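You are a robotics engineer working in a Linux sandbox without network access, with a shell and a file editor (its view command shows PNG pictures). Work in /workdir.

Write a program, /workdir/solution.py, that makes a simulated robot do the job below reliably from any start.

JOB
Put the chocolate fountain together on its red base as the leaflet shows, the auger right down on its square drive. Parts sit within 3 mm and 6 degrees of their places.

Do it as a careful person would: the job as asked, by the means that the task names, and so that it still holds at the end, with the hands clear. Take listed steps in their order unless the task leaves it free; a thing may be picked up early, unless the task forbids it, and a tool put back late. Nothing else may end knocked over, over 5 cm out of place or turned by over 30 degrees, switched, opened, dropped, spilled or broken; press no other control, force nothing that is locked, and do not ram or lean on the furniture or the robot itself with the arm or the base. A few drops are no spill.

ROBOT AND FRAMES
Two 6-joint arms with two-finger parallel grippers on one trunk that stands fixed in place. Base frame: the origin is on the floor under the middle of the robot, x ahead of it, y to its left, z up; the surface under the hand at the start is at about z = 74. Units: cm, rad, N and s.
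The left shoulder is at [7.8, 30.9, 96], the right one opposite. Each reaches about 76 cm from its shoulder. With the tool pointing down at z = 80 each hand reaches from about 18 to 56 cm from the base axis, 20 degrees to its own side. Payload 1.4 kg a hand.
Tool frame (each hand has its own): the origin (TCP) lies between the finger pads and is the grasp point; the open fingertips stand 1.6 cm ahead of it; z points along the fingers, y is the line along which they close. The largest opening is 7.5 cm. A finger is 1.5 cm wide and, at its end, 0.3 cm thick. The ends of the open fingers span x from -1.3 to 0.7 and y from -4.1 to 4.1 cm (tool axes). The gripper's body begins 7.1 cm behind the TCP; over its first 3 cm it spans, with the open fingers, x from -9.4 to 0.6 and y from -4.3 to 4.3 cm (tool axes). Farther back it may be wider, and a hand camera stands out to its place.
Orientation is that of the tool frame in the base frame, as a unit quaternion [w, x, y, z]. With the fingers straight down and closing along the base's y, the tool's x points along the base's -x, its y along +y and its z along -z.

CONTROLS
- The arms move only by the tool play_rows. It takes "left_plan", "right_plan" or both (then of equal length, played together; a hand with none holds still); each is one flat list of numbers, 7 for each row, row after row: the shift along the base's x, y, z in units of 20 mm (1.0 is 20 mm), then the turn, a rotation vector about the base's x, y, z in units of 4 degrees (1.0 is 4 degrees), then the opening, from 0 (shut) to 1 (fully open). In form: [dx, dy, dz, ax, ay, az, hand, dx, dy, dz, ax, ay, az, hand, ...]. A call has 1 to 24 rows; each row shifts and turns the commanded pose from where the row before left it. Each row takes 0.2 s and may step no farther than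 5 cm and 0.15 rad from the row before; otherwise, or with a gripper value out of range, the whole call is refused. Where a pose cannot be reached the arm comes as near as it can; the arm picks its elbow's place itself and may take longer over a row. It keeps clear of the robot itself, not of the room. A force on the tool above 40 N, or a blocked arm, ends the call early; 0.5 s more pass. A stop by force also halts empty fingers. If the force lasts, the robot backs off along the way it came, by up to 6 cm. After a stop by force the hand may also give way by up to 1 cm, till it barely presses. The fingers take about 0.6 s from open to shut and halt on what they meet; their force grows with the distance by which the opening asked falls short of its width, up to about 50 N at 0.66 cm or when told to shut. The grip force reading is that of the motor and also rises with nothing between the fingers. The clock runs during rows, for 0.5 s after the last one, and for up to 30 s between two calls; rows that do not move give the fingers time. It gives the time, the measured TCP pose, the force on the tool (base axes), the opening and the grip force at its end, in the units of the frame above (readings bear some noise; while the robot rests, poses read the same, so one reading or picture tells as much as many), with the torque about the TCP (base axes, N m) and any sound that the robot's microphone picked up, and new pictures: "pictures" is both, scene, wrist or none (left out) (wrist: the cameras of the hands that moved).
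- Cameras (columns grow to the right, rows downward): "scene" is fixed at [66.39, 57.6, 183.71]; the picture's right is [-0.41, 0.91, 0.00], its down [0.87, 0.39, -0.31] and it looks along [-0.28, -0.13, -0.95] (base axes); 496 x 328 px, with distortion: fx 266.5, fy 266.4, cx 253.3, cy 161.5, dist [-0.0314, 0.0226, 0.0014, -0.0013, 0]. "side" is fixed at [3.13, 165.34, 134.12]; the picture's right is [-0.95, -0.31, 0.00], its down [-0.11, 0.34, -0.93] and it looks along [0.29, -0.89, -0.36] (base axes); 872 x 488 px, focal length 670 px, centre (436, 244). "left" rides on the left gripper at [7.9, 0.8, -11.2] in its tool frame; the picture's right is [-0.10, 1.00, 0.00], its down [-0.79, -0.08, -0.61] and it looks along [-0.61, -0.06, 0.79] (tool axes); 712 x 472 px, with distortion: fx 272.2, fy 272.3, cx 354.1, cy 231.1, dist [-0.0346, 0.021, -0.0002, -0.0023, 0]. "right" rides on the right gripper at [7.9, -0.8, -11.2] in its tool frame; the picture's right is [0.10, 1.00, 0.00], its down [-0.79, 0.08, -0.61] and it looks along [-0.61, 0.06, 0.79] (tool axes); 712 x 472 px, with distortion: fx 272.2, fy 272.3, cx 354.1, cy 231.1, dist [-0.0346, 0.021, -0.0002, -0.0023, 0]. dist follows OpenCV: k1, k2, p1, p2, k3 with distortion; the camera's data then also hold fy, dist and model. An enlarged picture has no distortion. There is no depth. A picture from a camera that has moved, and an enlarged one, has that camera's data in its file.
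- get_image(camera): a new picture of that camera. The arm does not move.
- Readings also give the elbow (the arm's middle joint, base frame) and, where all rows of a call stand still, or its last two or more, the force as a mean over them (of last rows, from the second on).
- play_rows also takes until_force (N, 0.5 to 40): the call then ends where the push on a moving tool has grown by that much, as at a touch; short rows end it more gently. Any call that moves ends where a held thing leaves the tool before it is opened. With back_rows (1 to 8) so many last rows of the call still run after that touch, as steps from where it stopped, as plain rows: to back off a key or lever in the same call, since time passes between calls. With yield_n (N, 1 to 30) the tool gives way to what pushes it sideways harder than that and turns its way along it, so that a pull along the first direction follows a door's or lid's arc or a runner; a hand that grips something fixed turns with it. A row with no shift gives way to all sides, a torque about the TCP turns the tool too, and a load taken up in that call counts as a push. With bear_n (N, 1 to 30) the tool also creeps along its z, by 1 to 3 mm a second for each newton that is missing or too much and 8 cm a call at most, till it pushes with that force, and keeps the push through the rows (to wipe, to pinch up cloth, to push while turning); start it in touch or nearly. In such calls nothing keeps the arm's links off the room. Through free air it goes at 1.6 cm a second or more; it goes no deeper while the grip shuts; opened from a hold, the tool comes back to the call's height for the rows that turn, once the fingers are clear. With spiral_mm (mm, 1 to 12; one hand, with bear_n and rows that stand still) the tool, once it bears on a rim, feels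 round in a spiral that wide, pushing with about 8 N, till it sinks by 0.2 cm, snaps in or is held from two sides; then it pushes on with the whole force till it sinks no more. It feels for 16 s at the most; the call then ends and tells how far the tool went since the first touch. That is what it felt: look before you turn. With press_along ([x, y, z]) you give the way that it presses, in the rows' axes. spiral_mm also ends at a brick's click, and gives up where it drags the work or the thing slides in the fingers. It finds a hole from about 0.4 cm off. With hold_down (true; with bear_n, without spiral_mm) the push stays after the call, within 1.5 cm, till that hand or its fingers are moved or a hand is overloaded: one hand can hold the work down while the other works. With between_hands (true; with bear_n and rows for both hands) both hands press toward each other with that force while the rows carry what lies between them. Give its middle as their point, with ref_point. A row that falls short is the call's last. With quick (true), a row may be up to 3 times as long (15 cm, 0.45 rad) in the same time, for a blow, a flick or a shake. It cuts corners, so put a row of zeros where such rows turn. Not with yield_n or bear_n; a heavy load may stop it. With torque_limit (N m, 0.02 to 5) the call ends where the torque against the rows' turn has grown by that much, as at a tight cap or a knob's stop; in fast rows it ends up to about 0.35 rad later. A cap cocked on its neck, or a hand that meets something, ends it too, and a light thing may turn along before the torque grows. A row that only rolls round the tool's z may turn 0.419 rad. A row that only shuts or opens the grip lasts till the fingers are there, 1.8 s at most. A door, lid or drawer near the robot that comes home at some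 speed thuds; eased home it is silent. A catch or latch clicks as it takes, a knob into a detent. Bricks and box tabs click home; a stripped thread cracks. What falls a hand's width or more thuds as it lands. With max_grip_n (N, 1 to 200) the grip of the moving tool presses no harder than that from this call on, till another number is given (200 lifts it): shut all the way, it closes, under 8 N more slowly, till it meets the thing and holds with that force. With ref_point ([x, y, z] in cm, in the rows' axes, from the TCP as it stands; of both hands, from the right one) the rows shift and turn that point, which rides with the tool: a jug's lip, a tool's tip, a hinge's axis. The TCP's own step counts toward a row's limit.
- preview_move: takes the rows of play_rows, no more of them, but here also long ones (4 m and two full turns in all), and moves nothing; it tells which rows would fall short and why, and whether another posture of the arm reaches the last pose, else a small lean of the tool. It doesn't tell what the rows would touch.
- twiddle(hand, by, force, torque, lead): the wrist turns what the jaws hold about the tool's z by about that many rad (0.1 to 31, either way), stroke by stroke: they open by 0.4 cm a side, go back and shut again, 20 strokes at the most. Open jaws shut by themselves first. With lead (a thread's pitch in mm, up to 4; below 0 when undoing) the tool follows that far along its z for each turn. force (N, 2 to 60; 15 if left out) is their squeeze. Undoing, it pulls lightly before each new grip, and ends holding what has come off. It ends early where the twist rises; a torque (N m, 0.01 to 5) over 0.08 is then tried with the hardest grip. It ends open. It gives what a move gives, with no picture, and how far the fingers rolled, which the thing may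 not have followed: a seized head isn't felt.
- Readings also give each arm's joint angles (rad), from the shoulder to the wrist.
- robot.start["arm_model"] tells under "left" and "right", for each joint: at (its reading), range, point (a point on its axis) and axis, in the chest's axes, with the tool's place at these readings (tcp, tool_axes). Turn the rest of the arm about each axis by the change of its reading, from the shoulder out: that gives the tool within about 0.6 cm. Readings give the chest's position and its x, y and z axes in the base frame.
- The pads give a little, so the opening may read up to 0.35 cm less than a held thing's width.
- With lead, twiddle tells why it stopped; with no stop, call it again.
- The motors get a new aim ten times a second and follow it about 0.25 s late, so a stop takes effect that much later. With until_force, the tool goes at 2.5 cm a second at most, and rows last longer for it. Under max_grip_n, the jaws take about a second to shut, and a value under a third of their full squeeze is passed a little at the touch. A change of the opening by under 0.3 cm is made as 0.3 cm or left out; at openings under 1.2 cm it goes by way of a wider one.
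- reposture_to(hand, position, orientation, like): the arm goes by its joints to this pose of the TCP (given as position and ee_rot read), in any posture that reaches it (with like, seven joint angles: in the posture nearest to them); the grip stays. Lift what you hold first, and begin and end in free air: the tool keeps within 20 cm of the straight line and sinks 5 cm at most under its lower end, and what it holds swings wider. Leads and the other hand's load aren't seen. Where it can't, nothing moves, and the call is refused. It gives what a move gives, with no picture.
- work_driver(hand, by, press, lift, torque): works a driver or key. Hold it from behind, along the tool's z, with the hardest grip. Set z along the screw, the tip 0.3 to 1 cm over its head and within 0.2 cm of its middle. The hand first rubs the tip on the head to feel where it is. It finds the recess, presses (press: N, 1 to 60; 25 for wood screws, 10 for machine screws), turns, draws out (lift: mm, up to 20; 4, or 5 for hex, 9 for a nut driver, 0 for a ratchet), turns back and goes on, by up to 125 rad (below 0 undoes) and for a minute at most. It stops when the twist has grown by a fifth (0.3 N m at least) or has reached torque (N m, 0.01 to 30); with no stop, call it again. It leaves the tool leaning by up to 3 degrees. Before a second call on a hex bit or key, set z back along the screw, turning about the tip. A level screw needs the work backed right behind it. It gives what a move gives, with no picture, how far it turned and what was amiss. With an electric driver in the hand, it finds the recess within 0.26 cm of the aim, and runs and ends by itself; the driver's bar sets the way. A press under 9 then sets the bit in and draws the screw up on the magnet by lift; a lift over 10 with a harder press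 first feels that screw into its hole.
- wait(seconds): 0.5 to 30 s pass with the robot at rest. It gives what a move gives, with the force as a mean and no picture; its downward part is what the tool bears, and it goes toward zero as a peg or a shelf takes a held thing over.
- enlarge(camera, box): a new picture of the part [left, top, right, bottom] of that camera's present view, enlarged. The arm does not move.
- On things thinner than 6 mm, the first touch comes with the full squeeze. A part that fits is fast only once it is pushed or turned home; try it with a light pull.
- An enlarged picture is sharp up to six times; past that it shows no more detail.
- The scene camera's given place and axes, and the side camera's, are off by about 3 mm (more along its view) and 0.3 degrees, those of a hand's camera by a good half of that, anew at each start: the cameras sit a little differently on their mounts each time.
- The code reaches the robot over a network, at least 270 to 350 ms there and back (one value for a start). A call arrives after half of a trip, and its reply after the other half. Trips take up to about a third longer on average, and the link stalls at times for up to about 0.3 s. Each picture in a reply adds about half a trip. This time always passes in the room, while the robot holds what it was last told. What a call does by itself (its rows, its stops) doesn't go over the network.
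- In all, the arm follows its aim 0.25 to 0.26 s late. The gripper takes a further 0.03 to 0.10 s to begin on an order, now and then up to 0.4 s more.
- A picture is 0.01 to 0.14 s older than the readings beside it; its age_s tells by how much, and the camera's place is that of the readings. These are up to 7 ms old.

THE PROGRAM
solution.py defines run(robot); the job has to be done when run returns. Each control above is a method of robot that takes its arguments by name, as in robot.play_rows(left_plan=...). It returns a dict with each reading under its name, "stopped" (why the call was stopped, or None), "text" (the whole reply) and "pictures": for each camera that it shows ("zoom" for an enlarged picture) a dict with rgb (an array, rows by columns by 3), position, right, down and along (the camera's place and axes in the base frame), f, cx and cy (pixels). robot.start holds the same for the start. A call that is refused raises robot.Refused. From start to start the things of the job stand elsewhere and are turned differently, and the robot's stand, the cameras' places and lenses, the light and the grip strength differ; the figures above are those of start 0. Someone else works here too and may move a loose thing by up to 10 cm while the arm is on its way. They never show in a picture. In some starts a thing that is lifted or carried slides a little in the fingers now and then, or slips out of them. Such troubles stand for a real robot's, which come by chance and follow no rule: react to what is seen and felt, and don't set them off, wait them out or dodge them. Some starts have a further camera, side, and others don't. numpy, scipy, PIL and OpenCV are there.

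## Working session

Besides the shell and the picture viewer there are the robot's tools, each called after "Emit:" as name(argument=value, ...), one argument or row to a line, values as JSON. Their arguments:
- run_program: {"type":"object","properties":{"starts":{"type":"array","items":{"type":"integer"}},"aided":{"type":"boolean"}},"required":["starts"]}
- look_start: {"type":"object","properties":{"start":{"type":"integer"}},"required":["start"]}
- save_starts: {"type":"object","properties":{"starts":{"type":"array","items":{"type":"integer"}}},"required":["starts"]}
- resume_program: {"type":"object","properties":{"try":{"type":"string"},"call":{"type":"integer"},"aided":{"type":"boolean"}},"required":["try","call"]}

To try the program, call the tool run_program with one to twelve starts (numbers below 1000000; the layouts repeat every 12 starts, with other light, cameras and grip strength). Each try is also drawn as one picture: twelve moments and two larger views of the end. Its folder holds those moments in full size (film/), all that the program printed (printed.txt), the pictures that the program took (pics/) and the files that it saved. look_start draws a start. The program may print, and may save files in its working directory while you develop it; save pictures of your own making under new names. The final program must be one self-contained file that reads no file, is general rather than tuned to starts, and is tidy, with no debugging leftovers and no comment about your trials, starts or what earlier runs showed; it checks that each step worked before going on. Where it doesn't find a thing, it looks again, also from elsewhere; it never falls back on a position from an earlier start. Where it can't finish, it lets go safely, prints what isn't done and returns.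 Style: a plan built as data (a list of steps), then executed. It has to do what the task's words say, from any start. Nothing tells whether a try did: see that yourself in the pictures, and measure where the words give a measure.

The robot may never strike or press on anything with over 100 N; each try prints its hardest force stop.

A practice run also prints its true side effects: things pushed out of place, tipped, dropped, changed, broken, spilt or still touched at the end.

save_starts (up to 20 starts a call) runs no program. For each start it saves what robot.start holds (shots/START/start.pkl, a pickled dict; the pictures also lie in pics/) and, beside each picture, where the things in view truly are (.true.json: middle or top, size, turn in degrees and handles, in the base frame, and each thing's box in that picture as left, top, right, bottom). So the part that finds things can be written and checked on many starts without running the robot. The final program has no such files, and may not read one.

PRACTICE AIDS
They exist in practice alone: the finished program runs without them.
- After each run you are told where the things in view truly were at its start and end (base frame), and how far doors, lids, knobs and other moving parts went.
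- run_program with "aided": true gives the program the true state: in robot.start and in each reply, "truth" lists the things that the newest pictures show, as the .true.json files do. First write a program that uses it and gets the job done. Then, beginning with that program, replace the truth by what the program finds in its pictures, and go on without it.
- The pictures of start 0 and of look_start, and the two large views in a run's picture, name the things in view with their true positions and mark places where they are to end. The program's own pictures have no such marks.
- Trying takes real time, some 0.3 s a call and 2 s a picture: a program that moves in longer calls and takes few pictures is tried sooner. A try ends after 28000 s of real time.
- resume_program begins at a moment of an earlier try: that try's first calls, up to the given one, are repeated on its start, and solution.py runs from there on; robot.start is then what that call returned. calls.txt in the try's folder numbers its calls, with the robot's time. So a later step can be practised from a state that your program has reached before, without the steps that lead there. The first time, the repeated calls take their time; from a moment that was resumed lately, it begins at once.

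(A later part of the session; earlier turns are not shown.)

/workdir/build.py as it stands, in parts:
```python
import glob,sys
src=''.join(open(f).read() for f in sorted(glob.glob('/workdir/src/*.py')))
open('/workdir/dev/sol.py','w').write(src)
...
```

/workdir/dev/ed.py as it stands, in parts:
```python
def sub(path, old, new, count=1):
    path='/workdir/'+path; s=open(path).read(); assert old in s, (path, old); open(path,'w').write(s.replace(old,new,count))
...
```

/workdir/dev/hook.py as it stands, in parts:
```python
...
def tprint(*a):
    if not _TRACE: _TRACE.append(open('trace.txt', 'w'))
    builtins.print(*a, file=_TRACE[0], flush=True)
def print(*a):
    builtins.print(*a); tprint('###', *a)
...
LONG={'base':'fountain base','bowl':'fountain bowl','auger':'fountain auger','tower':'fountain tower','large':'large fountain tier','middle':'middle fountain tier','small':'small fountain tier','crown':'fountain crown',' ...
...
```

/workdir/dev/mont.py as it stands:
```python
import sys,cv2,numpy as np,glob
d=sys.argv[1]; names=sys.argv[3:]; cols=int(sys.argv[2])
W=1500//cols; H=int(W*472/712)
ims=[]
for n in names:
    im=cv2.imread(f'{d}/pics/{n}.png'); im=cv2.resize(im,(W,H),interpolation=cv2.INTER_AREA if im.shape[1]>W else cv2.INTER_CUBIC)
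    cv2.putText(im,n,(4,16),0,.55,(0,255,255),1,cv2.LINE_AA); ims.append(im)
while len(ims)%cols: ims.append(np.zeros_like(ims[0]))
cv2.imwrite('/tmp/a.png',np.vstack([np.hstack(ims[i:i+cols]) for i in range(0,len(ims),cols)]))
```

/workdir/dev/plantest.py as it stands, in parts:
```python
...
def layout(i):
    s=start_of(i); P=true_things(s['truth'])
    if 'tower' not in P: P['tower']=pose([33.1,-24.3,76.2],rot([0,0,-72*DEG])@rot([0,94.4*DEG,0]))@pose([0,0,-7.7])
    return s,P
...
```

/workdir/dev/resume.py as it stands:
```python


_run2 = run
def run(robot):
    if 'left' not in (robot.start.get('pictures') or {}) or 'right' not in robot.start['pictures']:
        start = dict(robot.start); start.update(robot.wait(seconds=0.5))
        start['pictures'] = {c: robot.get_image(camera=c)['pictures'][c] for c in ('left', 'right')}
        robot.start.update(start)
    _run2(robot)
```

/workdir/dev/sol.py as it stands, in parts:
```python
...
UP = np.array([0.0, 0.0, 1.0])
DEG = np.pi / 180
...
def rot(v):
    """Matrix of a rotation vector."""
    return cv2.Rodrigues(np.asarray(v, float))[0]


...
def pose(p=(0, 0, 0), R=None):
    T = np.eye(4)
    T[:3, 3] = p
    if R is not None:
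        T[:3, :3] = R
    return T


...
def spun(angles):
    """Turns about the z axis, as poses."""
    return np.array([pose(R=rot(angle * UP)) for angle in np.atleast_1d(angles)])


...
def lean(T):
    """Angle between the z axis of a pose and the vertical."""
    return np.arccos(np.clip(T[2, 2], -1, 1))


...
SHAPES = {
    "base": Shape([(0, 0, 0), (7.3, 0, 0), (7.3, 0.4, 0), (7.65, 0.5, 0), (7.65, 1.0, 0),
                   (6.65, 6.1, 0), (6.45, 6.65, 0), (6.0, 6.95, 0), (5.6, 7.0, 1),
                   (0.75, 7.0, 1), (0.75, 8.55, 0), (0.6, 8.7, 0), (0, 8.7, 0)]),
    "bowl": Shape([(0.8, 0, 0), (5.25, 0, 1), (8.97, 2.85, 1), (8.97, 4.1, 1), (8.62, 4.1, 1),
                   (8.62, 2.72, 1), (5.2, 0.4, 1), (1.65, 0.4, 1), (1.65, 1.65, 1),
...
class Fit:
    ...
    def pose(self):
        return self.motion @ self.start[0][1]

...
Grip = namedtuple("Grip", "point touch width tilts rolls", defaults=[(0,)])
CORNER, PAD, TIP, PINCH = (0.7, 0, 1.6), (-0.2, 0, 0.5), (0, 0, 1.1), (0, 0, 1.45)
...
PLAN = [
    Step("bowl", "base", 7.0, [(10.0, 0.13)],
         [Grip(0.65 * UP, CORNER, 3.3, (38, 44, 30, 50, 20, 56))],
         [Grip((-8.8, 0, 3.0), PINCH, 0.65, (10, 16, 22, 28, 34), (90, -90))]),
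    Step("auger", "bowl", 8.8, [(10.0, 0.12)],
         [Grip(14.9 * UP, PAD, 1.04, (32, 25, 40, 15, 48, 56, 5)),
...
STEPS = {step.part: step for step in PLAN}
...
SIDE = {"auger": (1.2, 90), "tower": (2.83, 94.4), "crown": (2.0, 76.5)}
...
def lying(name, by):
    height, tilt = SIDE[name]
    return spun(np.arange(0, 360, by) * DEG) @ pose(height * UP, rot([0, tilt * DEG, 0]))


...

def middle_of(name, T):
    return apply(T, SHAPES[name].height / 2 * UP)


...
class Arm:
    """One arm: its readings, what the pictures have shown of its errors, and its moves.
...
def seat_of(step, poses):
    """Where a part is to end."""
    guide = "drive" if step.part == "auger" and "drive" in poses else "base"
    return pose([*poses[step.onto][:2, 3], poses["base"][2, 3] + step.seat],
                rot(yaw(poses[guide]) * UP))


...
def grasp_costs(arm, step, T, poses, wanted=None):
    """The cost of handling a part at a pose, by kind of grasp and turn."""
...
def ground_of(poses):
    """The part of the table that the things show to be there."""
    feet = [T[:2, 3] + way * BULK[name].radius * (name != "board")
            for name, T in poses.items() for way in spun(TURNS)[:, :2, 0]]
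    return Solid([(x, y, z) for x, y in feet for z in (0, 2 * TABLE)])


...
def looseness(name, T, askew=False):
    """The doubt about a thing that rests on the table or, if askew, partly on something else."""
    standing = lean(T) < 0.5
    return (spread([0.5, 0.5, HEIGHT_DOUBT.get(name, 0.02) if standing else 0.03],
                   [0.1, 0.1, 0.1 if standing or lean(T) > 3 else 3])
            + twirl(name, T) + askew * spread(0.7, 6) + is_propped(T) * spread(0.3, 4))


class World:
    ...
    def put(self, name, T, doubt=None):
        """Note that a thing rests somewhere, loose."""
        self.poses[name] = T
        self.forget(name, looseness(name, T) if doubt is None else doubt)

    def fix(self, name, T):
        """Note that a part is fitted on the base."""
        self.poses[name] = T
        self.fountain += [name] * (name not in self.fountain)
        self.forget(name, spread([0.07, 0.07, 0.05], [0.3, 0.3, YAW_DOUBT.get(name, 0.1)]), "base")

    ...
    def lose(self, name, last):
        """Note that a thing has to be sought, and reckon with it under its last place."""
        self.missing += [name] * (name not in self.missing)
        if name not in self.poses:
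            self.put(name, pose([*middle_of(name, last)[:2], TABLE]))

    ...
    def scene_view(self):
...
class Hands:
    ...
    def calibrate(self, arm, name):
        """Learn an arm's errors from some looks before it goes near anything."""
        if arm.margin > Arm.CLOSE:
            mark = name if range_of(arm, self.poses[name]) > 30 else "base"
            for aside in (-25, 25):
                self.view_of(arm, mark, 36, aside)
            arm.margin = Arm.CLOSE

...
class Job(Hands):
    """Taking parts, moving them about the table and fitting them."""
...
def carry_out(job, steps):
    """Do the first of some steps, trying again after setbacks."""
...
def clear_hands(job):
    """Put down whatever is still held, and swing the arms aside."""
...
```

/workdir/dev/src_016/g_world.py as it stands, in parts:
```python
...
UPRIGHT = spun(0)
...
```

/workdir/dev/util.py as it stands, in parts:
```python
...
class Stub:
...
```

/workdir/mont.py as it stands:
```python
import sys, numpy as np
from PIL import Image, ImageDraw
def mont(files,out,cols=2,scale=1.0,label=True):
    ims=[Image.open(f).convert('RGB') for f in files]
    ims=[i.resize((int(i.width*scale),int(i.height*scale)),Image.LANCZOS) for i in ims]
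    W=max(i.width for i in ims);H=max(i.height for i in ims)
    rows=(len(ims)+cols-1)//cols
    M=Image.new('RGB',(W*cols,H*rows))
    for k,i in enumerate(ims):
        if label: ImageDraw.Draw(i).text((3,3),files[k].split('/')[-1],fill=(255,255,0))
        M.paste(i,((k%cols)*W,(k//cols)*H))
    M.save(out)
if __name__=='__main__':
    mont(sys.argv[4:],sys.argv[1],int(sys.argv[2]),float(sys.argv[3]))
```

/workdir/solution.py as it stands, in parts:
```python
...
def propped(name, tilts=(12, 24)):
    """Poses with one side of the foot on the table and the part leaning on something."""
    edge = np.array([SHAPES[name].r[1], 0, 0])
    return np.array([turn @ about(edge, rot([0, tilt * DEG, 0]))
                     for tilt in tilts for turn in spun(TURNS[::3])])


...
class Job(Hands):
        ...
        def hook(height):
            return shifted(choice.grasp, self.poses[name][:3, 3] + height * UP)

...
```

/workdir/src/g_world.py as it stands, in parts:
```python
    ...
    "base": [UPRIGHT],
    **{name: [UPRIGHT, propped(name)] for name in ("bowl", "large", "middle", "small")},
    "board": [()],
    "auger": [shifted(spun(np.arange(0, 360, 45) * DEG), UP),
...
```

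```bash
cd /workdir && cp -r src dev/src_038 && PYTHONPATH=dev:$PYTHONPATH python3 - <<'E'
import re,glob
from ed import sub
sub('src/g_world.py','''    **{name: [UPRIGHT, propped(name)] for name in ("bowl", "large", "middle", "small")},''','''    **{name: [UPRIGHT, propped(name)]
       for name in ("bowl", "large", "middle", "small")},''',1)
for f in glob.glob('src/*.py'):
    s=open(f).read(); t=re.sub(r'"(large|middle|small)"',r'"\1 tier"',s)
    if t!=s: open(f,'w').write(t)
for f in ('dev/hook.py','dev/util.py'):
    s=open(f).read(); open(f,'w').write(re.sub(r"'(large|middle|small)'",r"'\1 tier'",s))
E
python3 build.py && awk 'length>100' solution.py | wc -l && diff dev/solution_033.py solution.py; cd dev && python3 plantest.py 0 8 | cut -c1-300
```

```text
0
285,287c285,287
<     "large": tier(6.7, 2.55, 1.6),
<     "middle": tier(5.5, 2.3, 1.37),
<     "small": tier(4.3, 2.05, 1.2),
---
>     "large tier": tier(6.7, 2.55, 1.6),
>     "middle tier": tier(5.5, 2.3, 1.37),
>     "small tier": tier(4.3, 2.05, 1.2),
723,724c723,724
<          [Grip(7.2 * UP, PAD, 4.3, (90, -90, 120, -120, -60))]),
<     Step("large", "tower", 11.3, [(25.2, 0.4), (14.5, 0.1)],
---
>          [Grip(7.2 * UP, PAD, 4.3, (90, -90, 120, -120, -60, -45, -32))]),
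>     Step("large tier", "tower", 11.3, [(25.2, 0.4), (14.5, 0.1)],
726c726
<     Step("middle", "tower", 14.45, [(25.2, 0.4), (17.55, 0.1)],
---
>     Step("middle tier", "tower", 14.45, [(25.2, 0.4), (17.55, 0.1)],
728c728
<     Step("small", "tower", 17.5, [(25.2, 0.4), (21.1, 0.1)],
---
>     Step("small tier", "tower", 17.5, [(25.2, 0.4), (21.1, 0.1)],
750,751c750,751
< def propped(name):
<     """Poses with one side of the foot on the table and the other up on something."""
---
> def propped(name, tilts=(12, 24)):
>     """Poses with one side of the foot on the table and the part leaning on something."""
754c754
<                      for tilt in (12, 24) for turn in spun(TURNS[::3])])
---
>                      for tilt in tilts for turn in spun(TURNS[::3])])
758c758
<     return 5 * DEG < lean(T) < 45 * DEG
---
>     return 5 * DEG < lean(T) < 62 * DEG
1038c1038,1039
<     return max(2.6, on_base * (poses["base"][2, 3] + step.gates[0][0] + 1.3 - T[2, 3]))
---
>     return max(5.5 if is_propped(T) else 2.6,
>                on_base * (poses["base"][2, 3] + step.gates[0][0] + 1.3 - T[2, 3]))
1158a1160,1166
> def exposure(spots, name, poses, ground):
>     """The cost of leaving a part near the edge, or by the way that the bowl has yet to go."""
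>     ends = [poses[each][:2, 3] for each in ("bowl", "base") if each in poses and each != name]
>     gaps = np.linalg.norm(spots[:, None, :2] - np.linspace(ends[0], ends[-1], 8), axis=2).min(1)
>     return 0.2 * np.maximum(ground.distance(spots) + 7, 0) + 0.45 * np.maximum(18 - gaps, 0)
> 
> 
1190c1198
<         name, best = self.step.part, (Choice(np.inf), None)
---
>         name, best, lowest = self.step.part, (Choice(np.inf), None), np.inf
1197c1205,1206
<             awkward = 0.15 * np.linalg.norm(spots - T[:3, 3], axis=1)
---
>             exposed = exposure(spots, name, self.poses, ground)
>             awkward = exposed + 0.15 * np.linalg.norm(spots - T[:3, 3], axis=1)
1201c1210
<             for rank, spot in enumerate(spots[np.argsort(awkward)][:most]):
---
>             for rank, k in enumerate(np.argsort(awkward)[:most]):
1203c1212
<                     P = shifted(rest, spot - middle_of(name, rest) * [1, 1, 0])
---
>                     P = shifted(rest, spots[k] - middle_of(name, rest) * [1, 1, 0])
1205c1214
<                     if choice.cost + min(self.least, HOPELESS) < best[0].cost:
---
>                     if choice.cost + min(self.least, HOPELESS) + exposed[k] < lowest:
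1207,1208c1216,1217
<                         if cost < best[0].cost:
<                             best = choice._replace(cost=cost), P
---
>                         if cost + exposed[k] < lowest:
>                             best, lowest = (choice._replace(cost=cost), P), cost + exposed[k]
1282a1292,1294
>     def apart(these, those):
>         return np.linalg.norm((these[:, None] - those) * [6, 6, 6, 1], axis=(2, 3))
> 
1284c1296
<         away = np.linalg.norm(tools[:, None, :3, 3] - ends[:, :3, 3], axis=2)
---
>         away = apart(tools, ends)
1292,1293c1304
<         places = np.c_[nodes[:, :3, 3], 6 * nodes[:, :3, :3].reshape(-1, 9)]
<         lengths, lines = np.linalg.norm(places[:, None] - places, axis=2) + 4, {}
---
>         lengths, lines = apart(nodes, nodes) + 4, {}
1318c1329,1330
<     **{name: [UPRIGHT, propped(name)] for name in ("bowl", "large", "middle", "small")},
---
>     **{name: [UPRIGHT, propped(name)]
>        for name in ("bowl", "large tier", "middle tier", "small tier")},
1322c1334
<     "tower": [shifted(UPRIGHT, 0.5 * UP), lying("tower", 6)],
---
>     "tower": [shifted(UPRIGHT, 0.5 * UP), lying("tower", 6), propped("tower", (27, 40, 53))],
1533c1545
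<         if is_propped(T):
---
>         if is_propped(T) and name != "tower":
1534a1547,1551
>         if is_propped(T):
>             axis = apply(T, np.linspace(0.4, 1, 8)[:, None] * SHAPES[name].height * UP)
>             props = [STAND, *((BULK[other], self.poses[other]) for other in gaps)]
>             if all(shape.distance(apply(inv(P), axis)).min() > 4.5 for shape, P in props):
>                 return False
1763a1781
>             mark = name if range_of(arm, self.poses[name]) > 30 else "base"
1765c1783
<                 self.view_of(arm, name, 36, aside)
---
>                 self.view_of(arm, mark, 36, aside)
0 4s [stage crown l t38 w0.65 h-101 c7.9 -> [53. 39.] lean 0] | bowl: l t38 w3.3 h-2 c1.5 | auger: l t32 w1.04 h21 c0.5 | tower: l t45 w3.8 h45 c1.1 | large tier: l t54 w5.1 h54 c1.7 | middle tier: l t45 w4.6 h-2 c0.8 | small tier: l t45 w4.1 h19 c0.8 | crown: l t42 w5.4 h-1 c0.3
8 4s [stage crown l t55 w0.65 h-80 c15.0 -> [59. -3.] lean 0] | bowl: l t38 w3.3 h5 c1.6 | auger: l t32 w1.04 h-4 c0.5 | tower: r t57 w3.8 h-78 c1.8 | large tier: r t54 w5.1 h4 c0.8 | middle tier: l t45 w4.6 h-13 c0.8 | small tier: l t60 w4.1 h-33 c2.4 | crown: r t48 w5.4 h33 c1.0
```

Emit:
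run_program(
  starts=[312,313,314,315,316,317,318,319,320,321,322,323],
)

```text
start 312: the program ran to its end; ended at 687 s after 445 calls; force stops 0; side effects: none; picture: runs/039_start312/film.png
truly, at the start (base frame, cm): fountain base middle [38.1, 51.8, 79.1], turned -83.0 degrees; fountain bowl middle [35.5, 72.9, 76.1], turned -176.0 degrees; fountain auger middle [27.3, 23.1, 83.2], turned -87.0 degrees; fountain tower middle [22.8, 52.8, 81.7], turned -172.0 degrees; large fountain tier middle [40.7, 34.6, 75.6], turned -90.0 degrees; middle fountain tier middle [48.8, 14.4, 75.6], turned -132.0 degrees; small fountain tier middle [58.2, 49.8, 75.6], turned -110.0 degrees; fountain crown middle [52.2, 83.7, 75.3], turned -61.0 degrees; peg board middle [27.0, 28.1, 75.1], turned -87.0 degrees
truly, at the end (base frame, cm): fountain base middle [38.1, 51.8, 79.1], turned -83.0 degrees; fountain bowl middle [38.5, 51.9, 83.1], turned 159.0 degrees; fountain auger middle [38.5, 51.9, 91.0], turned 8.0 degrees; fountain tower middle [38.5, 51.9, 89.1], turned 117.0 degrees; large fountain tier middle [38.5, 52.0, 86.9], turned -115.0 degrees; middle fountain tier middle [38.5, 52.0, 90.1], turned -72.0 degrees; small fountain tier middle [38.6, 52.0, 93.1], turned -110.0 degrees; fountain crown middle [38.6, 51.9, 97.1], turned -44.0 degrees; press barrel middle [28.5, -66.0, 79.0], turned -90.0 degrees
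tower: the tower has slid in the fingers

start 313: the program ran to its end; ended at 651 s after 434 calls; force stops 0; side effects: none; picture: runs/039_start313/film.png
truly, at the start (base frame, cm): fountain base middle [39.4, 45.4, 79.1], turned -92.0 degrees; fountain bowl middle [30.4, 72.4, 76.1], turned -60.0 degrees; fountain auger middle [29.4, 15.2, 83.2], turned -85.0 degrees; fountain tower middle [26.4, 44.2, 81.7], turned -3.0 degrees; large fountain tier middle [47.8, 27.0, 75.6], turned -76.0 degrees; middle fountain tier middle [43.0, 4.1, 75.6], turned 27.0 degrees; small fountain tier middle [52.1, 60.4, 75.6], turned -82.0 degrees; fountain crown middle [54.1, 41.2, 75.3], turned 168.0 degrees; peg board middle [28.9, 20.1, 75.1], turned -85.0 degrees
truly, at the end (base frame, cm): fountain base middle [39.4, 45.4, 79.1], turned -92.0 degrees; fountain bowl middle [39.9, 45.4, 83.1], turned -95.0 degrees; fountain auger middle [39.8, 45.4, 91.0], turned -3.0 degrees; fountain tower middle [39.9, 45.4, 89.1], turned -37.0 degrees; large fountain tier middle [40.0, 45.4, 86.9], turned -32.0 degrees; middle fountain tier middle [40.0, 45.4, 90.1], turned 82.0 degrees; small fountain tier middle [40.0, 45.4, 93.1], turned -67.0 degrees; fountain crown middle [40.0, 45.4, 97.1], turned 93.0 degrees; press barrel middle [28.5, -71.0, 79.0], turned -90.0 degrees; press piston middle [28.5, -60.0, 75.5], turned -90.0 degrees; barrel seal middle [28.5, -49.0, 74.2], turned -90.0 degrees
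tower: the tower has slid in the fingers

start 314: the program ran to its end; ended at 724 s after 446 calls; force stops 0; side effects: none; picture: runs/039_start314/film.png
truly, at the start (base frame, cm): fountain base middle [48.0, 9.7, 79.1], turned -132.0 degrees; fountain bowl middle [64.5, 26.2, 76.1], turned 38.0 degrees; fountain auger middle [22.9, -8.3, 83.2], turned -146.0 degrees; fountain tower middle [29.9, -6.7, 82.7], turned -142.0 degrees; large fountain tier middle [55.5, -18.7, 75.6], turned 54.0 degrees; middle fountain tier middle [36.3, -24.3, 75.6], turned -126.0 degrees; small fountain tier middle [64.1, -6.4, 75.6], turned -42.0 degrees; fountain crown middle [76.1, 10.3, 75.3], turned 43.0 degrees; peg board middle [27.0, -5.4, 75.1], turned -146.0 degrees
truly, at the end (base frame, cm): fountain base middle [48.0, 9.7, 79.1], turned -132.0 degrees; fountain bowl middle [48.3, 9.4, 83.1], turned 13.0 degrees; fountain auger middle [48.4, 9.5, 91.0], turned -132.0 degrees; fountain tower middle [48.3, 9.4, 89.1], turned -108.0 degrees; large fountain tier middle [48.3, 9.4, 86.9], turned 104.0 degrees; middle fountain tier middle [48.3, 9.4, 90.1], turned -92.0 degrees; small fountain tier middle [48.3, 9.3, 93.1], turned -42.0 degrees; fountain crown middle [48.4, 9.4, 97.1], turned 86.0 degrees; leaflet middle [-1.5, -93.2, 87.3], turned -135.0 degrees

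start 315: the program ran to its end; ended at 678 s after 440 calls; force stops 0; side effects: none; picture: runs/039_start315/film.png
truly, at the start (base frame, cm): fountain base middle [51.5, 6.5, 79.1], turned -137.0 degrees; fountain bowl middle [66.6, 25.4, 76.1], turned -53.0 degrees; fountain auger middle [25.8, -5.8, 83.2], turned -138.0 degrees; fountain tower middle [43.3, 17.0, 81.7], turned -29.0 degrees; large fountain tier middle [41.3, -15.1, 75.6], turned -130.0 degrees; middle fountain tier middle [34.6, -35.8, 75.6], turned -20.0 degrees; small fountain tier middle [66.3, -7.0, 75.6], turned 131.0 degrees; fountain crown middle [72.9, 3.8, 75.3], turned 77.0 degrees; peg board middle [29.5, -2.5, 75.1], turned -138.0 degrees
truly, at the end (base frame, cm): fountain base middle [51.5, 6.5, 79.1], turned -137.0 degrees; fountain bowl middle [51.8, 6.2, 83.1], turned -74.0 degrees; fountain auger middle [51.8, 6.2, 91.0], turned -136.0 degrees; fountain tower middle [51.8, 6.2, 89.1], turned -41.0 degrees; large fountain tier middle [51.9, 6.3, 86.9], turned -110.0 degrees; middle fountain tier middle [51.8, 6.2, 90.1], turned 60.0 degrees; small fountain tier middle [51.8, 6.2, 93.1], turned 156.0 degrees; fountain crown middle [51.8, 6.2, 97.1], turned 84.0 degrees; leaflet middle [-1.5, -93.2, 87.3], turned -135.0 degrees; parts block middle [-21.6, -70.4, 75.5], turned -135.0 degrees

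start 316: the program ran to its end; ended at 673 s after 447 calls; force stops 0; side effects: none; picture: runs/039_start316/film.png
truly, at the start (base frame, cm): fountain base middle [37.8, 45.4, 79.1], turned -86.0 degrees; fountain bowl middle [32.5, 70.1, 76.1], turned -86.0 degrees; fountain auger middle [29.2, 16.7, 83.2], turned -90.0 degrees; fountain tower middle [30.0, 22.1, 82.7], turned -106.0 degrees; large fountain tier middle [42.0, 28.0, 75.6], turned -91.0 degrees; middle fountain tier middle [56.9, 10.4, 75.6], turned 120.0 degrees; small fountain tier middle [57.9, 55.4, 75.6], turned -106.0 degrees; fountain crown middle [58.5, 71.1, 75.3], turned 85.0 degrees; barrel seal middle [28.5, -49.0, 74.2], turned -90.0 degrees; star die middle [39.5, -55.0, 77.1], turned -90.0 degrees; peg board middle [29.2, 21.7, 75.1], turned -90.0 degrees; parts block middle [39.5, -60.0, 75.5], turned -90.0 degrees; press piston middle [28.5, -60.0, 75.5], turned -90.0 degrees; press barrel middle [28.5, -71.0, 79.0], turned -90.0 degrees; leaflet middle [69.9, -62.0, 87.3], turned -90.0 degrees
truly, at the end (base frame, cm): fountain base middle [45.2, 45.7, 79.1], turned -93.0 degrees; fountain bowl middle [45.7, 45.7, 83.1], turned -120.0 degrees; fountain auger middle [45.7, 45.7, 91.0], turned -3.0 degrees; fountain tower middle [45.8, 45.7, 89.1], turned -36.0 degrees; large fountain tier middle [45.8, 45.7, 86.9], turned -36.0 degrees; middle fountain tier middle [45.8, 45.7, 90.1], turned 165.0 degrees; small fountain tier middle [45.8, 45.7, 93.1], turned -57.0 degrees; fountain crown middle [45.8, 45.6, 97.1], turned 70.0 degrees; press barrel middle [28.5, -71.0, 79.0], turned -90.0 degrees; press piston middle [28.5, -60.0, 75.5], turned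 -90.0 degrees
bowl: the base has been moved

start 317: the program ran to its end; ended at 683 s after 413 calls; force stops 0; side effects: none; picture: runs/039_start317/film.png
truly, at the start (base frame, cm): fountain base middle [51.1, 6.6, 79.1], turned -137.0 degrees; fountain bowl middle [64.0, 25.0, 76.1], turned -135.0 degrees; fountain auger middle [25.0, -8.8, 83.2], turned -144.0 degrees; fountain tower middle [37.3, 11.7, 81.7], turned -160.0 degrees; large fountain tier middle [49.6, -18.9, 75.6], turned -144.0 degrees; middle fountain tier middle [30.4, -26.8, 75.6], turned -23.0 degrees; small fountain tier middle [71.6, 8.7, 75.6], turned 52.0 degrees; fountain crown middle [59.9, -4.0, 75.3], turned -38.0 degrees; peg board middle [29.0, -5.9, 75.1], turned -144.0 degrees
truly, at the end (base frame, cm): fountain base middle [51.1, 6.6, 79.1], turned -137.0 degrees; fountain bowl middle [51.4, 6.2, 83.1], turned -166.0 degrees; fountain auger middle [51.4, 6.2, 91.0], turned -137.0 degrees; fountain tower middle [51.5, 6.2, 89.1], turned -159.0 degrees; large fountain tier middle [51.5, 6.2, 86.9], turned -125.0 degrees; middle fountain tier middle [51.5, 6.2, 90.1], turned 11.0 degrees; small fountain tier middle [51.5, 6.2, 93.1], turned 67.0 degrees; fountain crown middle [51.5, 6.3, 97.1], turned -78.0 degrees; star die middle [-18.0, -66.8, 77.1], turned -135.0 degrees; barrel seal middle [-21.6, -54.8, 74.2], turned -135.0 degrees; parts block middle [-21.6, -70.4, 75.5], turned -135.0 degrees; leaflet middle [-1.5, -93.2, 87.3], turned -135.0 degrees

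start 318: the program ran to its end; ended at 759 s after 463 calls; force stops 0; side effects: none; picture: runs/039_start318/film.png
truly, at the start (base frame, cm): fountain base middle [51.9, 10.7, 79.1], turned 39.0 degrees; fountain bowl middle [67.6, 28.7, 76.1], turned -38.0 degrees; fountain auger middle [27.9, -6.1, 83.2], turned -137.0 degrees; fountain tower middle [35.1, 4.7, 82.7], turned 51.0 degrees; large fountain tier middle [46.0, -13.8, 75.6], turned 53.0 degrees; middle fountain tier middle [32.3, -24.1, 75.6], turned -140.0 degrees; small fountain tier middle [66.8, -5.7, 75.6], turned -74.0 degrees; fountain crown middle [77.7, 12.2, 75.3], turned 136.0 degrees; peg board middle [31.6, -2.6, 75.1], turned -137.0 degrees
truly, at the end (base frame, cm): fountain base middle [51.9, 10.7, 79.1], turned 39.0 degrees; fountain bowl middle [51.7, 11.0, 83.1], turned -58.0 degrees; fountain auger middle [51.7, 11.0, 91.0], turned -142.0 degrees; fountain tower middle [51.7, 11.0, 89.1], turned 69.0 degrees; large fountain tier middle [51.8, 11.0, 86.9], turned 74.0 degrees; middle fountain tier middle [51.8, 11.0, 90.1], turned -100.0 degrees; small fountain tier middle [51.7, 11.0, 93.1], turned -63.0 degrees; fountain crown middle [51.7, 11.0, 97.1], turned 143.0 degrees; leaflet middle [-1.5, -93.2, 87.3], turned -135.0 degrees; parts block middle [-21.6, -70.4, 75.5], turned -135.0 degrees
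bowl: the crown is out of reach for that grasp
bowl: the large tier has been moved

start 319: the program ran to its end; ended at 717 s after 467 calls; force stops 0; side effects: none; picture: runs/039_start319/film.png
truly, at the start (base frame, cm): fountain base middle [50.8, 9.1, 79.1], turned -153.0 degrees; fountain bowl middle [65.5, 29.1, 76.1], turned 169.0 degrees; fountain auger middle [25.7, -5.8, 83.2], turned -132.0 degrees; fountain tower middle [36.5, -10.5, 81.7], turned -136.0 degrees; large fountain tier middle [46.0, -18.9, 75.6], turned -39.0 degrees; middle fountain tier middle [31.0, -32.0, 75.6], turned -162.0 degrees; small fountain tier middle [69.0, -0.3, 75.6], turned -9.0 degrees; fountain crown middle [79.7, 19.5, 75.3], turned 136.0 degrees; peg board middle [29.1, -2.1, 75.1], turned -132.0 degrees
truly, at the end (base frame, cm): fountain base middle [50.8, 9.1, 79.1], turned -153.0 degrees; fountain bowl middle [51.0, 8.7, 83.1], turned 144.0 degrees; fountain auger middle [51.1, 8.7, 91.0], turned -63.0 degrees; fountain tower middle [51.1, 8.7, 89.1], turned -111.0 degrees; large fountain tier middle [51.1, 8.6, 86.9], turned -14.0 degrees; middle fountain tier middle [51.1, 8.7, 90.1], turned -122.0 degrees; small fountain tier middle [51.1, 8.7, 93.1], turned 10.0 degrees; fountain crown middle [51.1, 8.7, 97.1], turned 68.0 degrees; leaflet middle [-1.5, -93.2, 87.3], turned -135.0 degrees; parts block middle [-21.6, -70.4, 75.5], turned -135.0 degrees
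crown: the crown has been moved

start 320: the program ran to its end; ended at 784 s after 492 calls; force stops 0; side effects: none; picture: runs/039_start320/film.png
truly, at the start (base frame, cm): fountain base middle [46.9, 8.8, 79.1], turned -134.0 degrees; fountain bowl middle [65.7, 29.3, 76.1], turned 164.0 degrees; fountain auger middle [27.2, -6.2, 83.2], turned -164.0 degrees; fountain tower middle [33.1, -24.3, 76.2], turned 177.0 degrees; large fountain tier middle [54.5, -17.1, 75.6], turned 119.0 degrees; middle fountain tier middle [24.2, -22.1, 75.6], turned 136.0 degrees; small fountain tier middle [68.8, 2.8, 75.6], turned -6.0 degrees; fountain crown middle [79.8, 19.3, 75.3], turned -39.0 degrees; peg board middle [32.0, -4.9, 75.1], turned -164.0 degrees
truly, at the end (base frame, cm): fountain base middle [46.9, 8.8, 79.1], turned -134.0 degrees; fountain bowl middle [47.3, 8.5, 83.1], turned 139.0 degrees; fountain auger middle [47.2, 8.5, 91.0], turned -134.0 degrees; fountain tower middle [47.3, 8.5, 89.1], turned 29.0 degrees; large fountain tier middle [47.3, 8.6, 86.9], turned 149.0 degrees; middle fountain tier middle [47.4, 8.5, 90.1], turned -170.0 degrees; small fountain tier middle [47.3, 8.6, 93.1], turned 9.0 degrees; fountain crown middle [47.3, 8.5, 97.1], turned -98.0 degrees; leaflet middle [-1.5, -93.2, 87.3], turned -135.0 degrees

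start 321: the program ran to its end; ended at 1179 s after 749 calls; force stops 0; side effects: none; picture: runs/039_start321/film.png
truly, at the start (base frame, cm): fountain base middle [40.2, 46.8, 79.1], turned -85.0 degrees; fountain bowl middle [38.3, 78.7, 76.1], turned -77.0 degrees; fountain auger middle [33.2, 16.6, 83.2], turned -91.0 degrees; fountain tower middle [31.0, 23.3, 82.7], turned -71.0 degrees; large fountain tier middle [52.9, 27.9, 75.6], turned -117.0 degrees; middle fountain tier middle [53.1, 9.6, 75.6], turned -76.0 degrees; small fountain tier middle [58.9, 50.2, 75.6], turned -63.0 degrees; fountain crown middle [58.2, 78.1, 75.3], turned 77.0 degrees; peg board middle [33.3, 21.6, 75.1], turned -91.0 degrees
truly, at the end (base frame, cm): fountain base middle [40.2, 46.8, 79.1], turned -85.0 degrees; fountain bowl middle [40.6, 46.8, 83.1], turned -108.0 degrees; fountain auger middle [40.6, 46.9, 91.0], turned -81.0 degrees; fountain tower middle [40.6, 46.8, 89.1], turned -3.0 degrees; large fountain tier middle [34.4, 37.3, 80.6], turned -83.0 degrees; middle fountain tier middle [53.1, 9.6, 75.6], turned -76.0 degrees; small fountain tier middle [58.2, 60.2, 75.6], turned -68.0 degrees; fountain crown middle [59.5, 39.8, 75.3], turned 61.0 degrees
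tower: the tower has slid in the fingers
large tier: the large tier is not where it was
large tier: the large tier cannot be taken as it seems to lie
large tier: the large tier is not between the fingers
large tier: the small tier has been moved
large tier: the large tier is not between the fingers
large tier: the large tier is not between the fingers
large tier: the large tier is not between the fingers
large tier: the large tier is not between the fingers
large tier: the large tier is not between the fingers
large tier: the large tier is not between the fingers
large tier: the large tier is not between the fingers
large tier: the large tier is not between the fingers
Not fitted: large tier, middle tier, small tier, crown (too many setbacks)

start 322: the program ran to its end; ended at 898 s after 541 calls; force stops 0; side effects: none; picture: runs/039_start322/film.png
truly, at the start (base frame, cm): fountain base middle [51.1, 6.9, 79.1], turned -136.0 degrees; fountain bowl middle [63.6, 27.8, 76.1], turned -84.0 degrees; fountain auger middle [26.9, -7.4, 83.2], turned -160.0 degrees; fountain tower middle [41.0, 17.0, 81.7], turned 178.0 degrees; large fountain tier middle [48.6, -17.8, 75.6], turned 52.0 degrees; middle fountain tier middle [36.9, -30.7, 75.6], turned 127.0 degrees; small fountain tier middle [63.9, -3.8, 75.6], turned 174.0 degrees; fountain crown middle [73.0, 8.0, 75.3], turned -134.0 degrees; peg board middle [31.6, -5.7, 75.1], turned -160.0 degrees
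truly, at the end (base frame, cm): fountain base middle [51.1, 6.9, 79.1], turned -136.0 degrees; fountain bowl middle [51.4, 6.6, 83.1], turned -108.0 degrees; fountain auger middle [51.4, 6.6, 91.0], turned -137.0 degrees; fountain tower middle [51.5, 6.6, 89.1], turned 172.0 degrees; large fountain tier middle [51.5, 6.7, 86.9], turned 72.0 degrees; middle fountain tier middle [51.5, 6.6, 90.1], turned 166.0 degrees; small fountain tier middle [51.5, 6.7, 93.1], turned 164.0 degrees; fountain crown middle [51.5, 6.6, 97.1], turned 149.0 degrees; star die middle [-18.0, -66.8, 77.1], turned -135.0 degrees; leaflet middle [-1.5, -93.2, 87.3], turned -135.0 degrees; parts block middle [-21.6, -70.4, 75.5], turned -135.0 degrees
bowl: the crown is out of reach for that grasp

start 323: the program ran to its end; ended at 772 s after 472 calls; force stops 0; side effects: none; picture: runs/039_start323/film.png
truly, at the start (base frame, cm): fountain base middle [53.6, 8.4, 79.1], turned 137.0 degrees; fountain bowl middle [69.0, 24.9, 76.1], turned -146.0 degrees; fountain auger middle [24.4, -9.0, 83.2], turned -134.0 degrees; fountain tower middle [34.1, 10.3, 81.7], turned -176.0 degrees; large fountain tier middle [51.6, -16.4, 75.6], turned -138.0 degrees; middle fountain tier middle [40.1, -26.7, 75.6], turned -126.0 degrees; small fountain tier middle [64.3, -7.7, 75.6], turned -155.0 degrees; fountain crown middle [71.4, 0.7, 75.3], turned -75.0 degrees; peg board middle [27.9, -5.4, 75.1], turned -134.0 degrees
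truly, at the end (base frame, cm): fountain base middle [53.6, 8.4, 79.1], turned 137.0 degrees; fountain bowl middle [53.4, 8.1, 83.1], turned -166.0 degrees; fountain auger middle [53.4, 8.1, 91.0], turned -134.0 degrees; fountain tower middle [53.5, 8.1, 89.1], turned -172.0 degrees; large fountain tier middle [53.5, 8.2, 86.9], turned -107.0 degrees; middle fountain tier middle [53.5, 8.1, 90.1], turned -86.0 degrees; small fountain tier middle [53.4, 8.1, 93.1], turned -135.0 degrees; fountain crown middle [53.4, 8.1, 97.1], turned 15.0 degrees; leaflet middle [-1.5, -93.2, 87.3], turned -135.0 degrees
```

View /workdir/runs/039_start321/film.png

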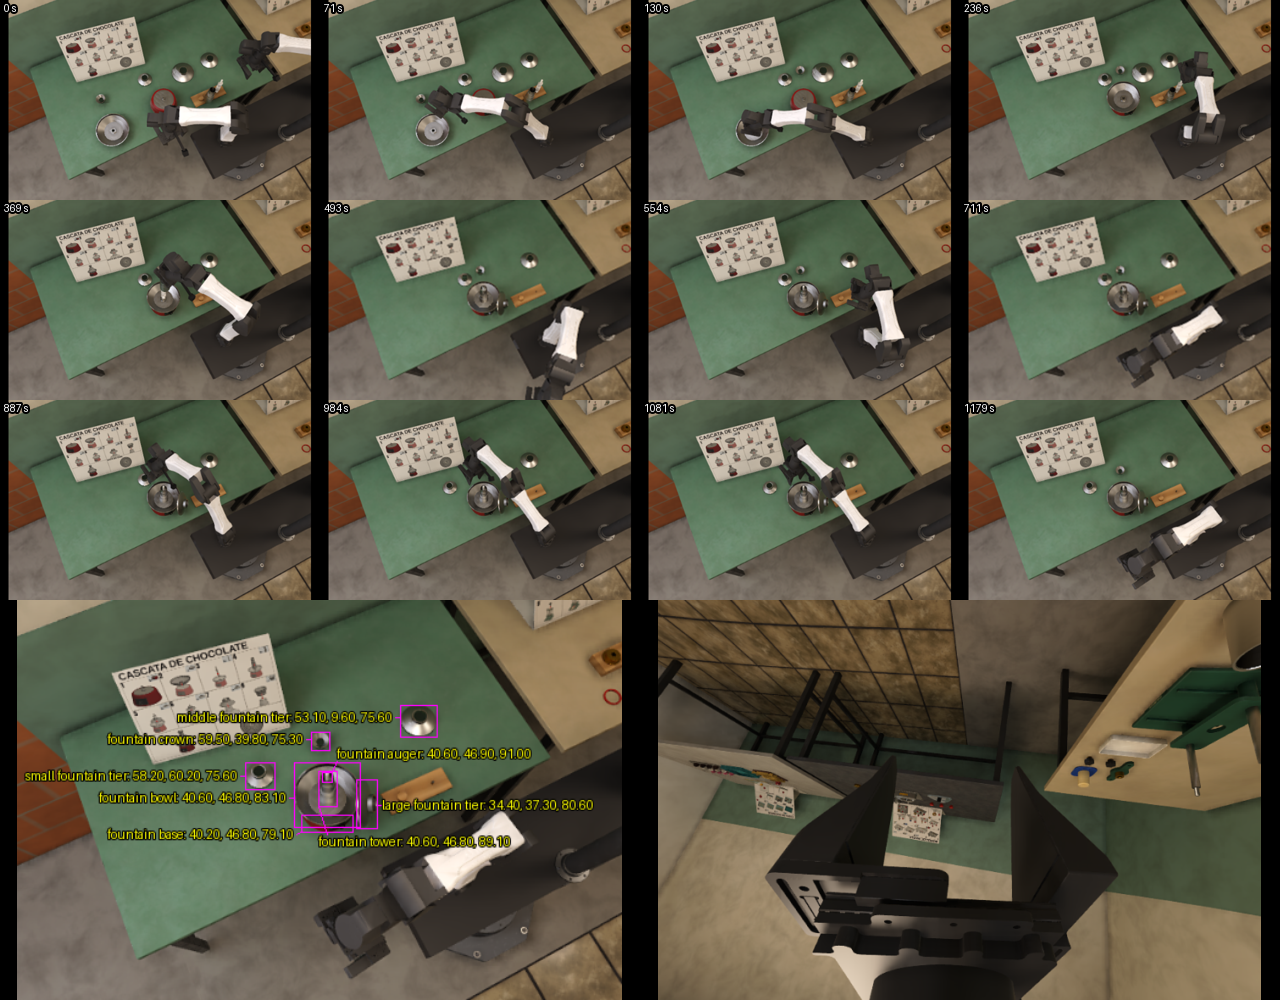

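```bash
cd /workdir && cp solution.py dev/solution_039.py && cp -r src dev/src_039 && ls runs/039_start321/pics | grep png | grep -v zoom | sort -n | awk -F_ '$1>270' | head -70 | tr '\n' ' '
```

```text
273_left.png 276_scene.png 278_left.png 281_left.png 286_left.png 290_left.png 296_scene.png 320_scene.png 344_scene.png 366_scene.png 368_left.png 393_scene.png 416_scene.png 439_scene.png 461_scene.png 463_left.png 490_scene.png 492_right.png 518_scene.png 520_left.png 546_scene.png 548_right.png 565_scene.png 573_left.png 576_left.png 580_left.png 586_scene.png 590_scene.png 599_left.png 602_left.png 608_left.png 614_left.png 622_scene.png 629_left.png 632_left.png 635_left.png 641_scene.png 649_left.png 652_left.png 658_left.png 666_scene.png 675_left.png 678_left.png 682_left.png 692_scene.png 700_left.png 703_left.png 708_left.png 718_scene.png 726_left.png 730_left.png 733_left.png 739_scene.png 747_left.png 750_left.png 756_left.png 763_scene.png 771_left.png 774_left.png 780_left.png 
```

```bash
cd /workdir && python3 dev/mont.py runs/039_start321 3 290_left 368_left 463_left 520_left 576_left 580_left
```

```text
(no output)
```

View /tmp/a.png

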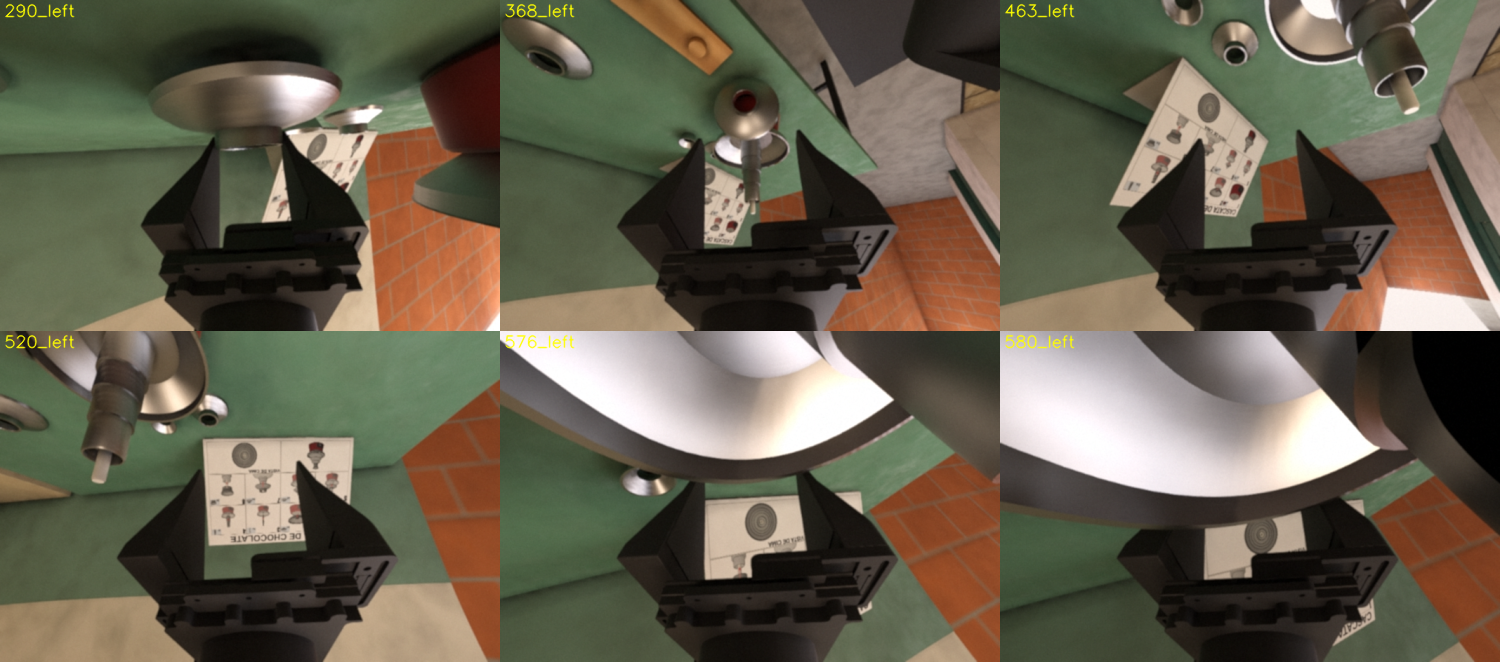

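```bash
cd /workdir && grep -n "^def tier" -A8 src/b_shapes.py; awk '$2>395 && $2<470' runs/039_start321/calls.txt | tail -28 | tr '\n' ';'; cd dev && cat > an85.py <<'E'
from util import *
from plantest import layout,desc
s,P=layout(9); arms=[Arm(Stub(s),x) for x in('left','right')]; g=ground_of(P)
for n in('bowl','auger','tower'): P[n]=seat_of(STEPS[n],P)
P['crown']=pose([59.5,39.8,74]); N='large tier'
for ang in (237,180,270,300,135):
 for tilt in (80,):
  R=rot(ang*DEG*UP)@rot([0,tilt*DEG,0]); c=P['base'][:3,3]+11.3*np.array([np.cos(ang*DEG),np.sin(ang*DEG),0])+6.8*UP
  T=pose(c,R)@pose([0,0,-1.6]); P[N]=T; out=[]
  for touch in (CORNER,TIP):
    for t in (75,54,45,30,15,0,-15,-30,-45,-60,-75):
      st=STEPS[N]._replace(grips=[Grip(2.25*UP,touch,5.1,(t,))],spares=[])
      c=grasp_costs(arms[0],st,T,P); fl=grasp_costs(arms[0],st,pose([50,28,74]),P)
      out.append(f"{t}:{c.min():.1f}/{fl.min():.1f}")
    print(ang,tilt,touch,' '.join(o for o in out if 'inf/' not in o)); out=[]
E
python3 an85.py
```

```text
157:def tier(rim, collar, bulge):
158-    return Shape([(rim - 0.3, 0, 0), (rim, 0, 1), (rim - 0.2, 0.5, 1),
159-                  ((rim + collar) / 2, bulge, 0), (collar, 2.0, 1), (collar, 3.2, 1),
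160-                  (collar - 0.3, 3.2, 1), (collar - 0.3, 1.7, 0)])
161-
162-
163-SHAPES = {
164-    "base": Shape([(0, 0, 0), (7.3, 0, 0), (7.3, 0.4, 0), (7.65, 0.5, 0), (7.65, 1.0, 0),
165-                   (6.65, 6.1, 0), (6.45, 6.65, 0), (6.0, 6.95, 0), (5.6, 7.0, 1),
239 422.6 s play_rows;240 424.0 s wait;241 424.4 s get_image;242 426.7 s play_rows;243 431.9 s play_rows;244 432.3 s get_image;245 434.0 s wait;246 434.5 s get_image;247 437.0 s play_rows;248 438.4 s wait;249 438.8 s get_image;250 441.3 s play_rows;251 442.4 s play_rows;252 443.6 s play_rows;253 445.0 s wait;254 445.4 s get_image;255 447.9 s play_rows;256 450.2 s play_rows;257 451.6 s wait;258 452.0 s get_image;259 458.0 s play_rows;260 459.7 s play_rows;261 464.2 s play_rows;262 467.3 s play_rows;263 467.7 s get_image;264 468.6 s enlarge;265 469.2 s enlarge;266 469.9 s enlarge;237 80 (0.7, 0, 1.6) 54:3.1/0.5 45:1.8/0.2 30:1.9/0.1 0:3.3/0.6 -15:1.2/0.7
237 80 (0, 0, 1.1) 
180 80 (0.7, 0, 1.6) 
180 80 (0, 0, 1.1) 
270 80 (0.7, 0, 1.6) 75:0.8/inf 54:0.7/0.5 45:0.7/0.2 30:1.1/0.1 15:4.1/0.2
270 80 (0, 0, 1.1) 
300 80 (0.7, 0, 1.6) 75:0.8/inf 54:1.3/0.5 45:1.9/0.2
300 80 (0, 0, 1.1) 
135 80 (0.7, 0, 1.6) 75:0.8/inf 54:0.7/0.5 45:0.8/0.2 30:1.0/0.1 15:4.6/0.2
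135 80 (0, 0, 1.1) 
```

```bash
cd /workdir && PYTHONPATH=dev:$PYTHONPATH python3 - <<'E'
from ed import sub
s=open('src/d_plan.py').read()
a=s.index('def propped('); b=s.index('def middle_of(')
s=s[:a]+'''def propped(name, tilts, by):
    """Poses with one side on the table and the part leaning on something."""
    shape = SHAPES[name]
    return np.array([turn @ pose(max(shape.r * np.sin(tilt) - shape.z * np.cos(tilt)) * UP,
                                 rot([0, tilt, 0]))
                     for tilt in np.radians(tilts) for turn in spun(np.arange(0, 360, by) * DEG)])


def is_propped(name, T):
    return 5 * DEG < lean(T) < (62 if name in SIDE else 100) * DEG


'''+s[b:]
open('src/d_plan.py','w').write(s)
sub('src/f_planner.py','is_propped(T)','is_propped(step.part, T)',1)
sub('src/g_world.py','[UPRIGHT, propped(name)]','[UPRIGHT, propped(name, (12, 24), 30), propped(name, (45, 64, 82), 15)]',1)
sub('src/g_world.py','''lying("tower", 6), propped("tower", (27, 40, 53))],''','''lying("tower", 6), propped("tower", (27, 40, 53), 15)],''',1)
sub('src/g_world.py','+ is_propped(T) * spread','+ is_propped(name, T) * spread',1)
sub('src/g_world.py','if is_propped(T) and name','if is_propped(name, T) and name',1)
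sub('src/g_world.py','if is_propped(T):','if is_propped(name, T):',1)
E
cat > dev/midway.py <<'E'


def _run(robot):
    """dev: go on from a moment at which the large tier has just slipped"""
    job, steps = Job(robot), list(PLAN)[3:]; w = job.world
    for arm in job.arms: job.parked[arm] = 95
    view = w.scene_view()
    tprint([(t['name'], t['centre'], t['tilt']) for t in robot.truth.values() if 'fountain' in t['name']])
    for name, long in LONG.items():
        t = robot.truth.get(long)
        if t and name != 'large tier':
            T = pose([*t['centre'][:2], t['foot_top_z'][0]], rot([0, 0, t['yaw'] * DEG])) @ pose([0, 0.4 * (name == 'base'), 0])
            if name in ('bowl', 'auger', 'tower'): w.fix(name, T)
            else: w.put(name, T)
    w.missing = []; w.ground = ground_of({**w.poses, 'large tier': pose([52.9, 27.9, 74]), 'bowl': pose([38.3, 78.7, 74])})
    job.calibrate(job.arms[0], 'base')
    w.lose('large tier', pose([38, 36, 100]))
    try:
        while steps[:-3]:
            carry_out(job, steps); steps.pop(0)
    except Stuck as reason: print('stuck', reason)
    clear_hands(job)
E
python3 build.py dev/hook.py dev/resume.py dev/midway.py && awk 'length>100' dev/sol.py; cd dev; python3 - <<'E'
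from util import *
for n in('bowl','large tier','tower'): print(n,SHAPES[n].r[:6],SHAPES[n].z[:6],propped(n,(12,24,45,82),360)[:,2,3])
E
```

```text
bowl [0.8  5.25 8.97 8.97 8.62 8.62] [0.   0.   2.85 4.1  4.1  2.72] [1.09 2.14 4.33 8.49]
large tier [6.4  6.7  6.5  4.62 2.55 2.55] [0.  0.  0.5 1.6 2.  3.2] [1.39 2.73 4.74 6.63]
tower [1.85 2.4  2.4  2.15 2.15 1.9 ] [0.   0.   5.6  5.7  8.75 8.85] [0.5  0.98 1.7  2.38]
```

Emit:
resume_program(
  try="039_start321",
  call=262,
  aided=true,
)

```text
start 321: the program ran to its end; ended at 723 s after 140 calls; force stops 0; side effects: none; picture: runs/040_start321/film.png
truly, at the start (base frame, cm): fountain base middle [40.2, 46.8, 79.1], turned -85.0 degrees; fountain bowl middle [38.3, 78.7, 76.1], turned -77.0 degrees; fountain auger middle [33.2, 16.6, 83.2], turned -91.0 degrees; fountain tower middle [31.0, 23.3, 82.7], turned -71.0 degrees; large fountain tier middle [52.9, 27.9, 75.6], turned -117.0 degrees; middle fountain tier middle [53.1, 9.6, 75.6], turned -76.0 degrees; small fountain tier middle [58.9, 50.2, 75.6], turned -63.0 degrees; fountain crown middle [58.2, 78.1, 75.3], turned 77.0 degrees; peg board middle [33.3, 21.6, 75.1], turned -91.0 degrees
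truly, at the end (base frame, cm): fountain base middle [40.2, 46.8, 79.1], turned -85.0 degrees; fountain bowl middle [40.7, 46.8, 83.1], turned -110.0 degrees; fountain auger middle [40.6, 46.9, 91.0], turned -81.0 degrees; fountain tower middle [40.7, 46.8, 89.1], turned -5.0 degrees; large fountain tier middle [40.8, 46.8, 86.9], turned -139.0 degrees; middle fountain tier middle [53.1, 9.6, 75.6], turned -76.0 degrees; small fountain tier middle [58.9, 50.2, 75.6], turned -63.0 degrees; fountain crown middle [59.5, 39.8, 75.3], turned 61.0 degrees
large tier: the large tier is out of reach for that grasp
real 380s calls 137 cpu 24 {'get_image': 56, 'play_rows': 239, 'wait': 45, 'enlarge': 17}
```

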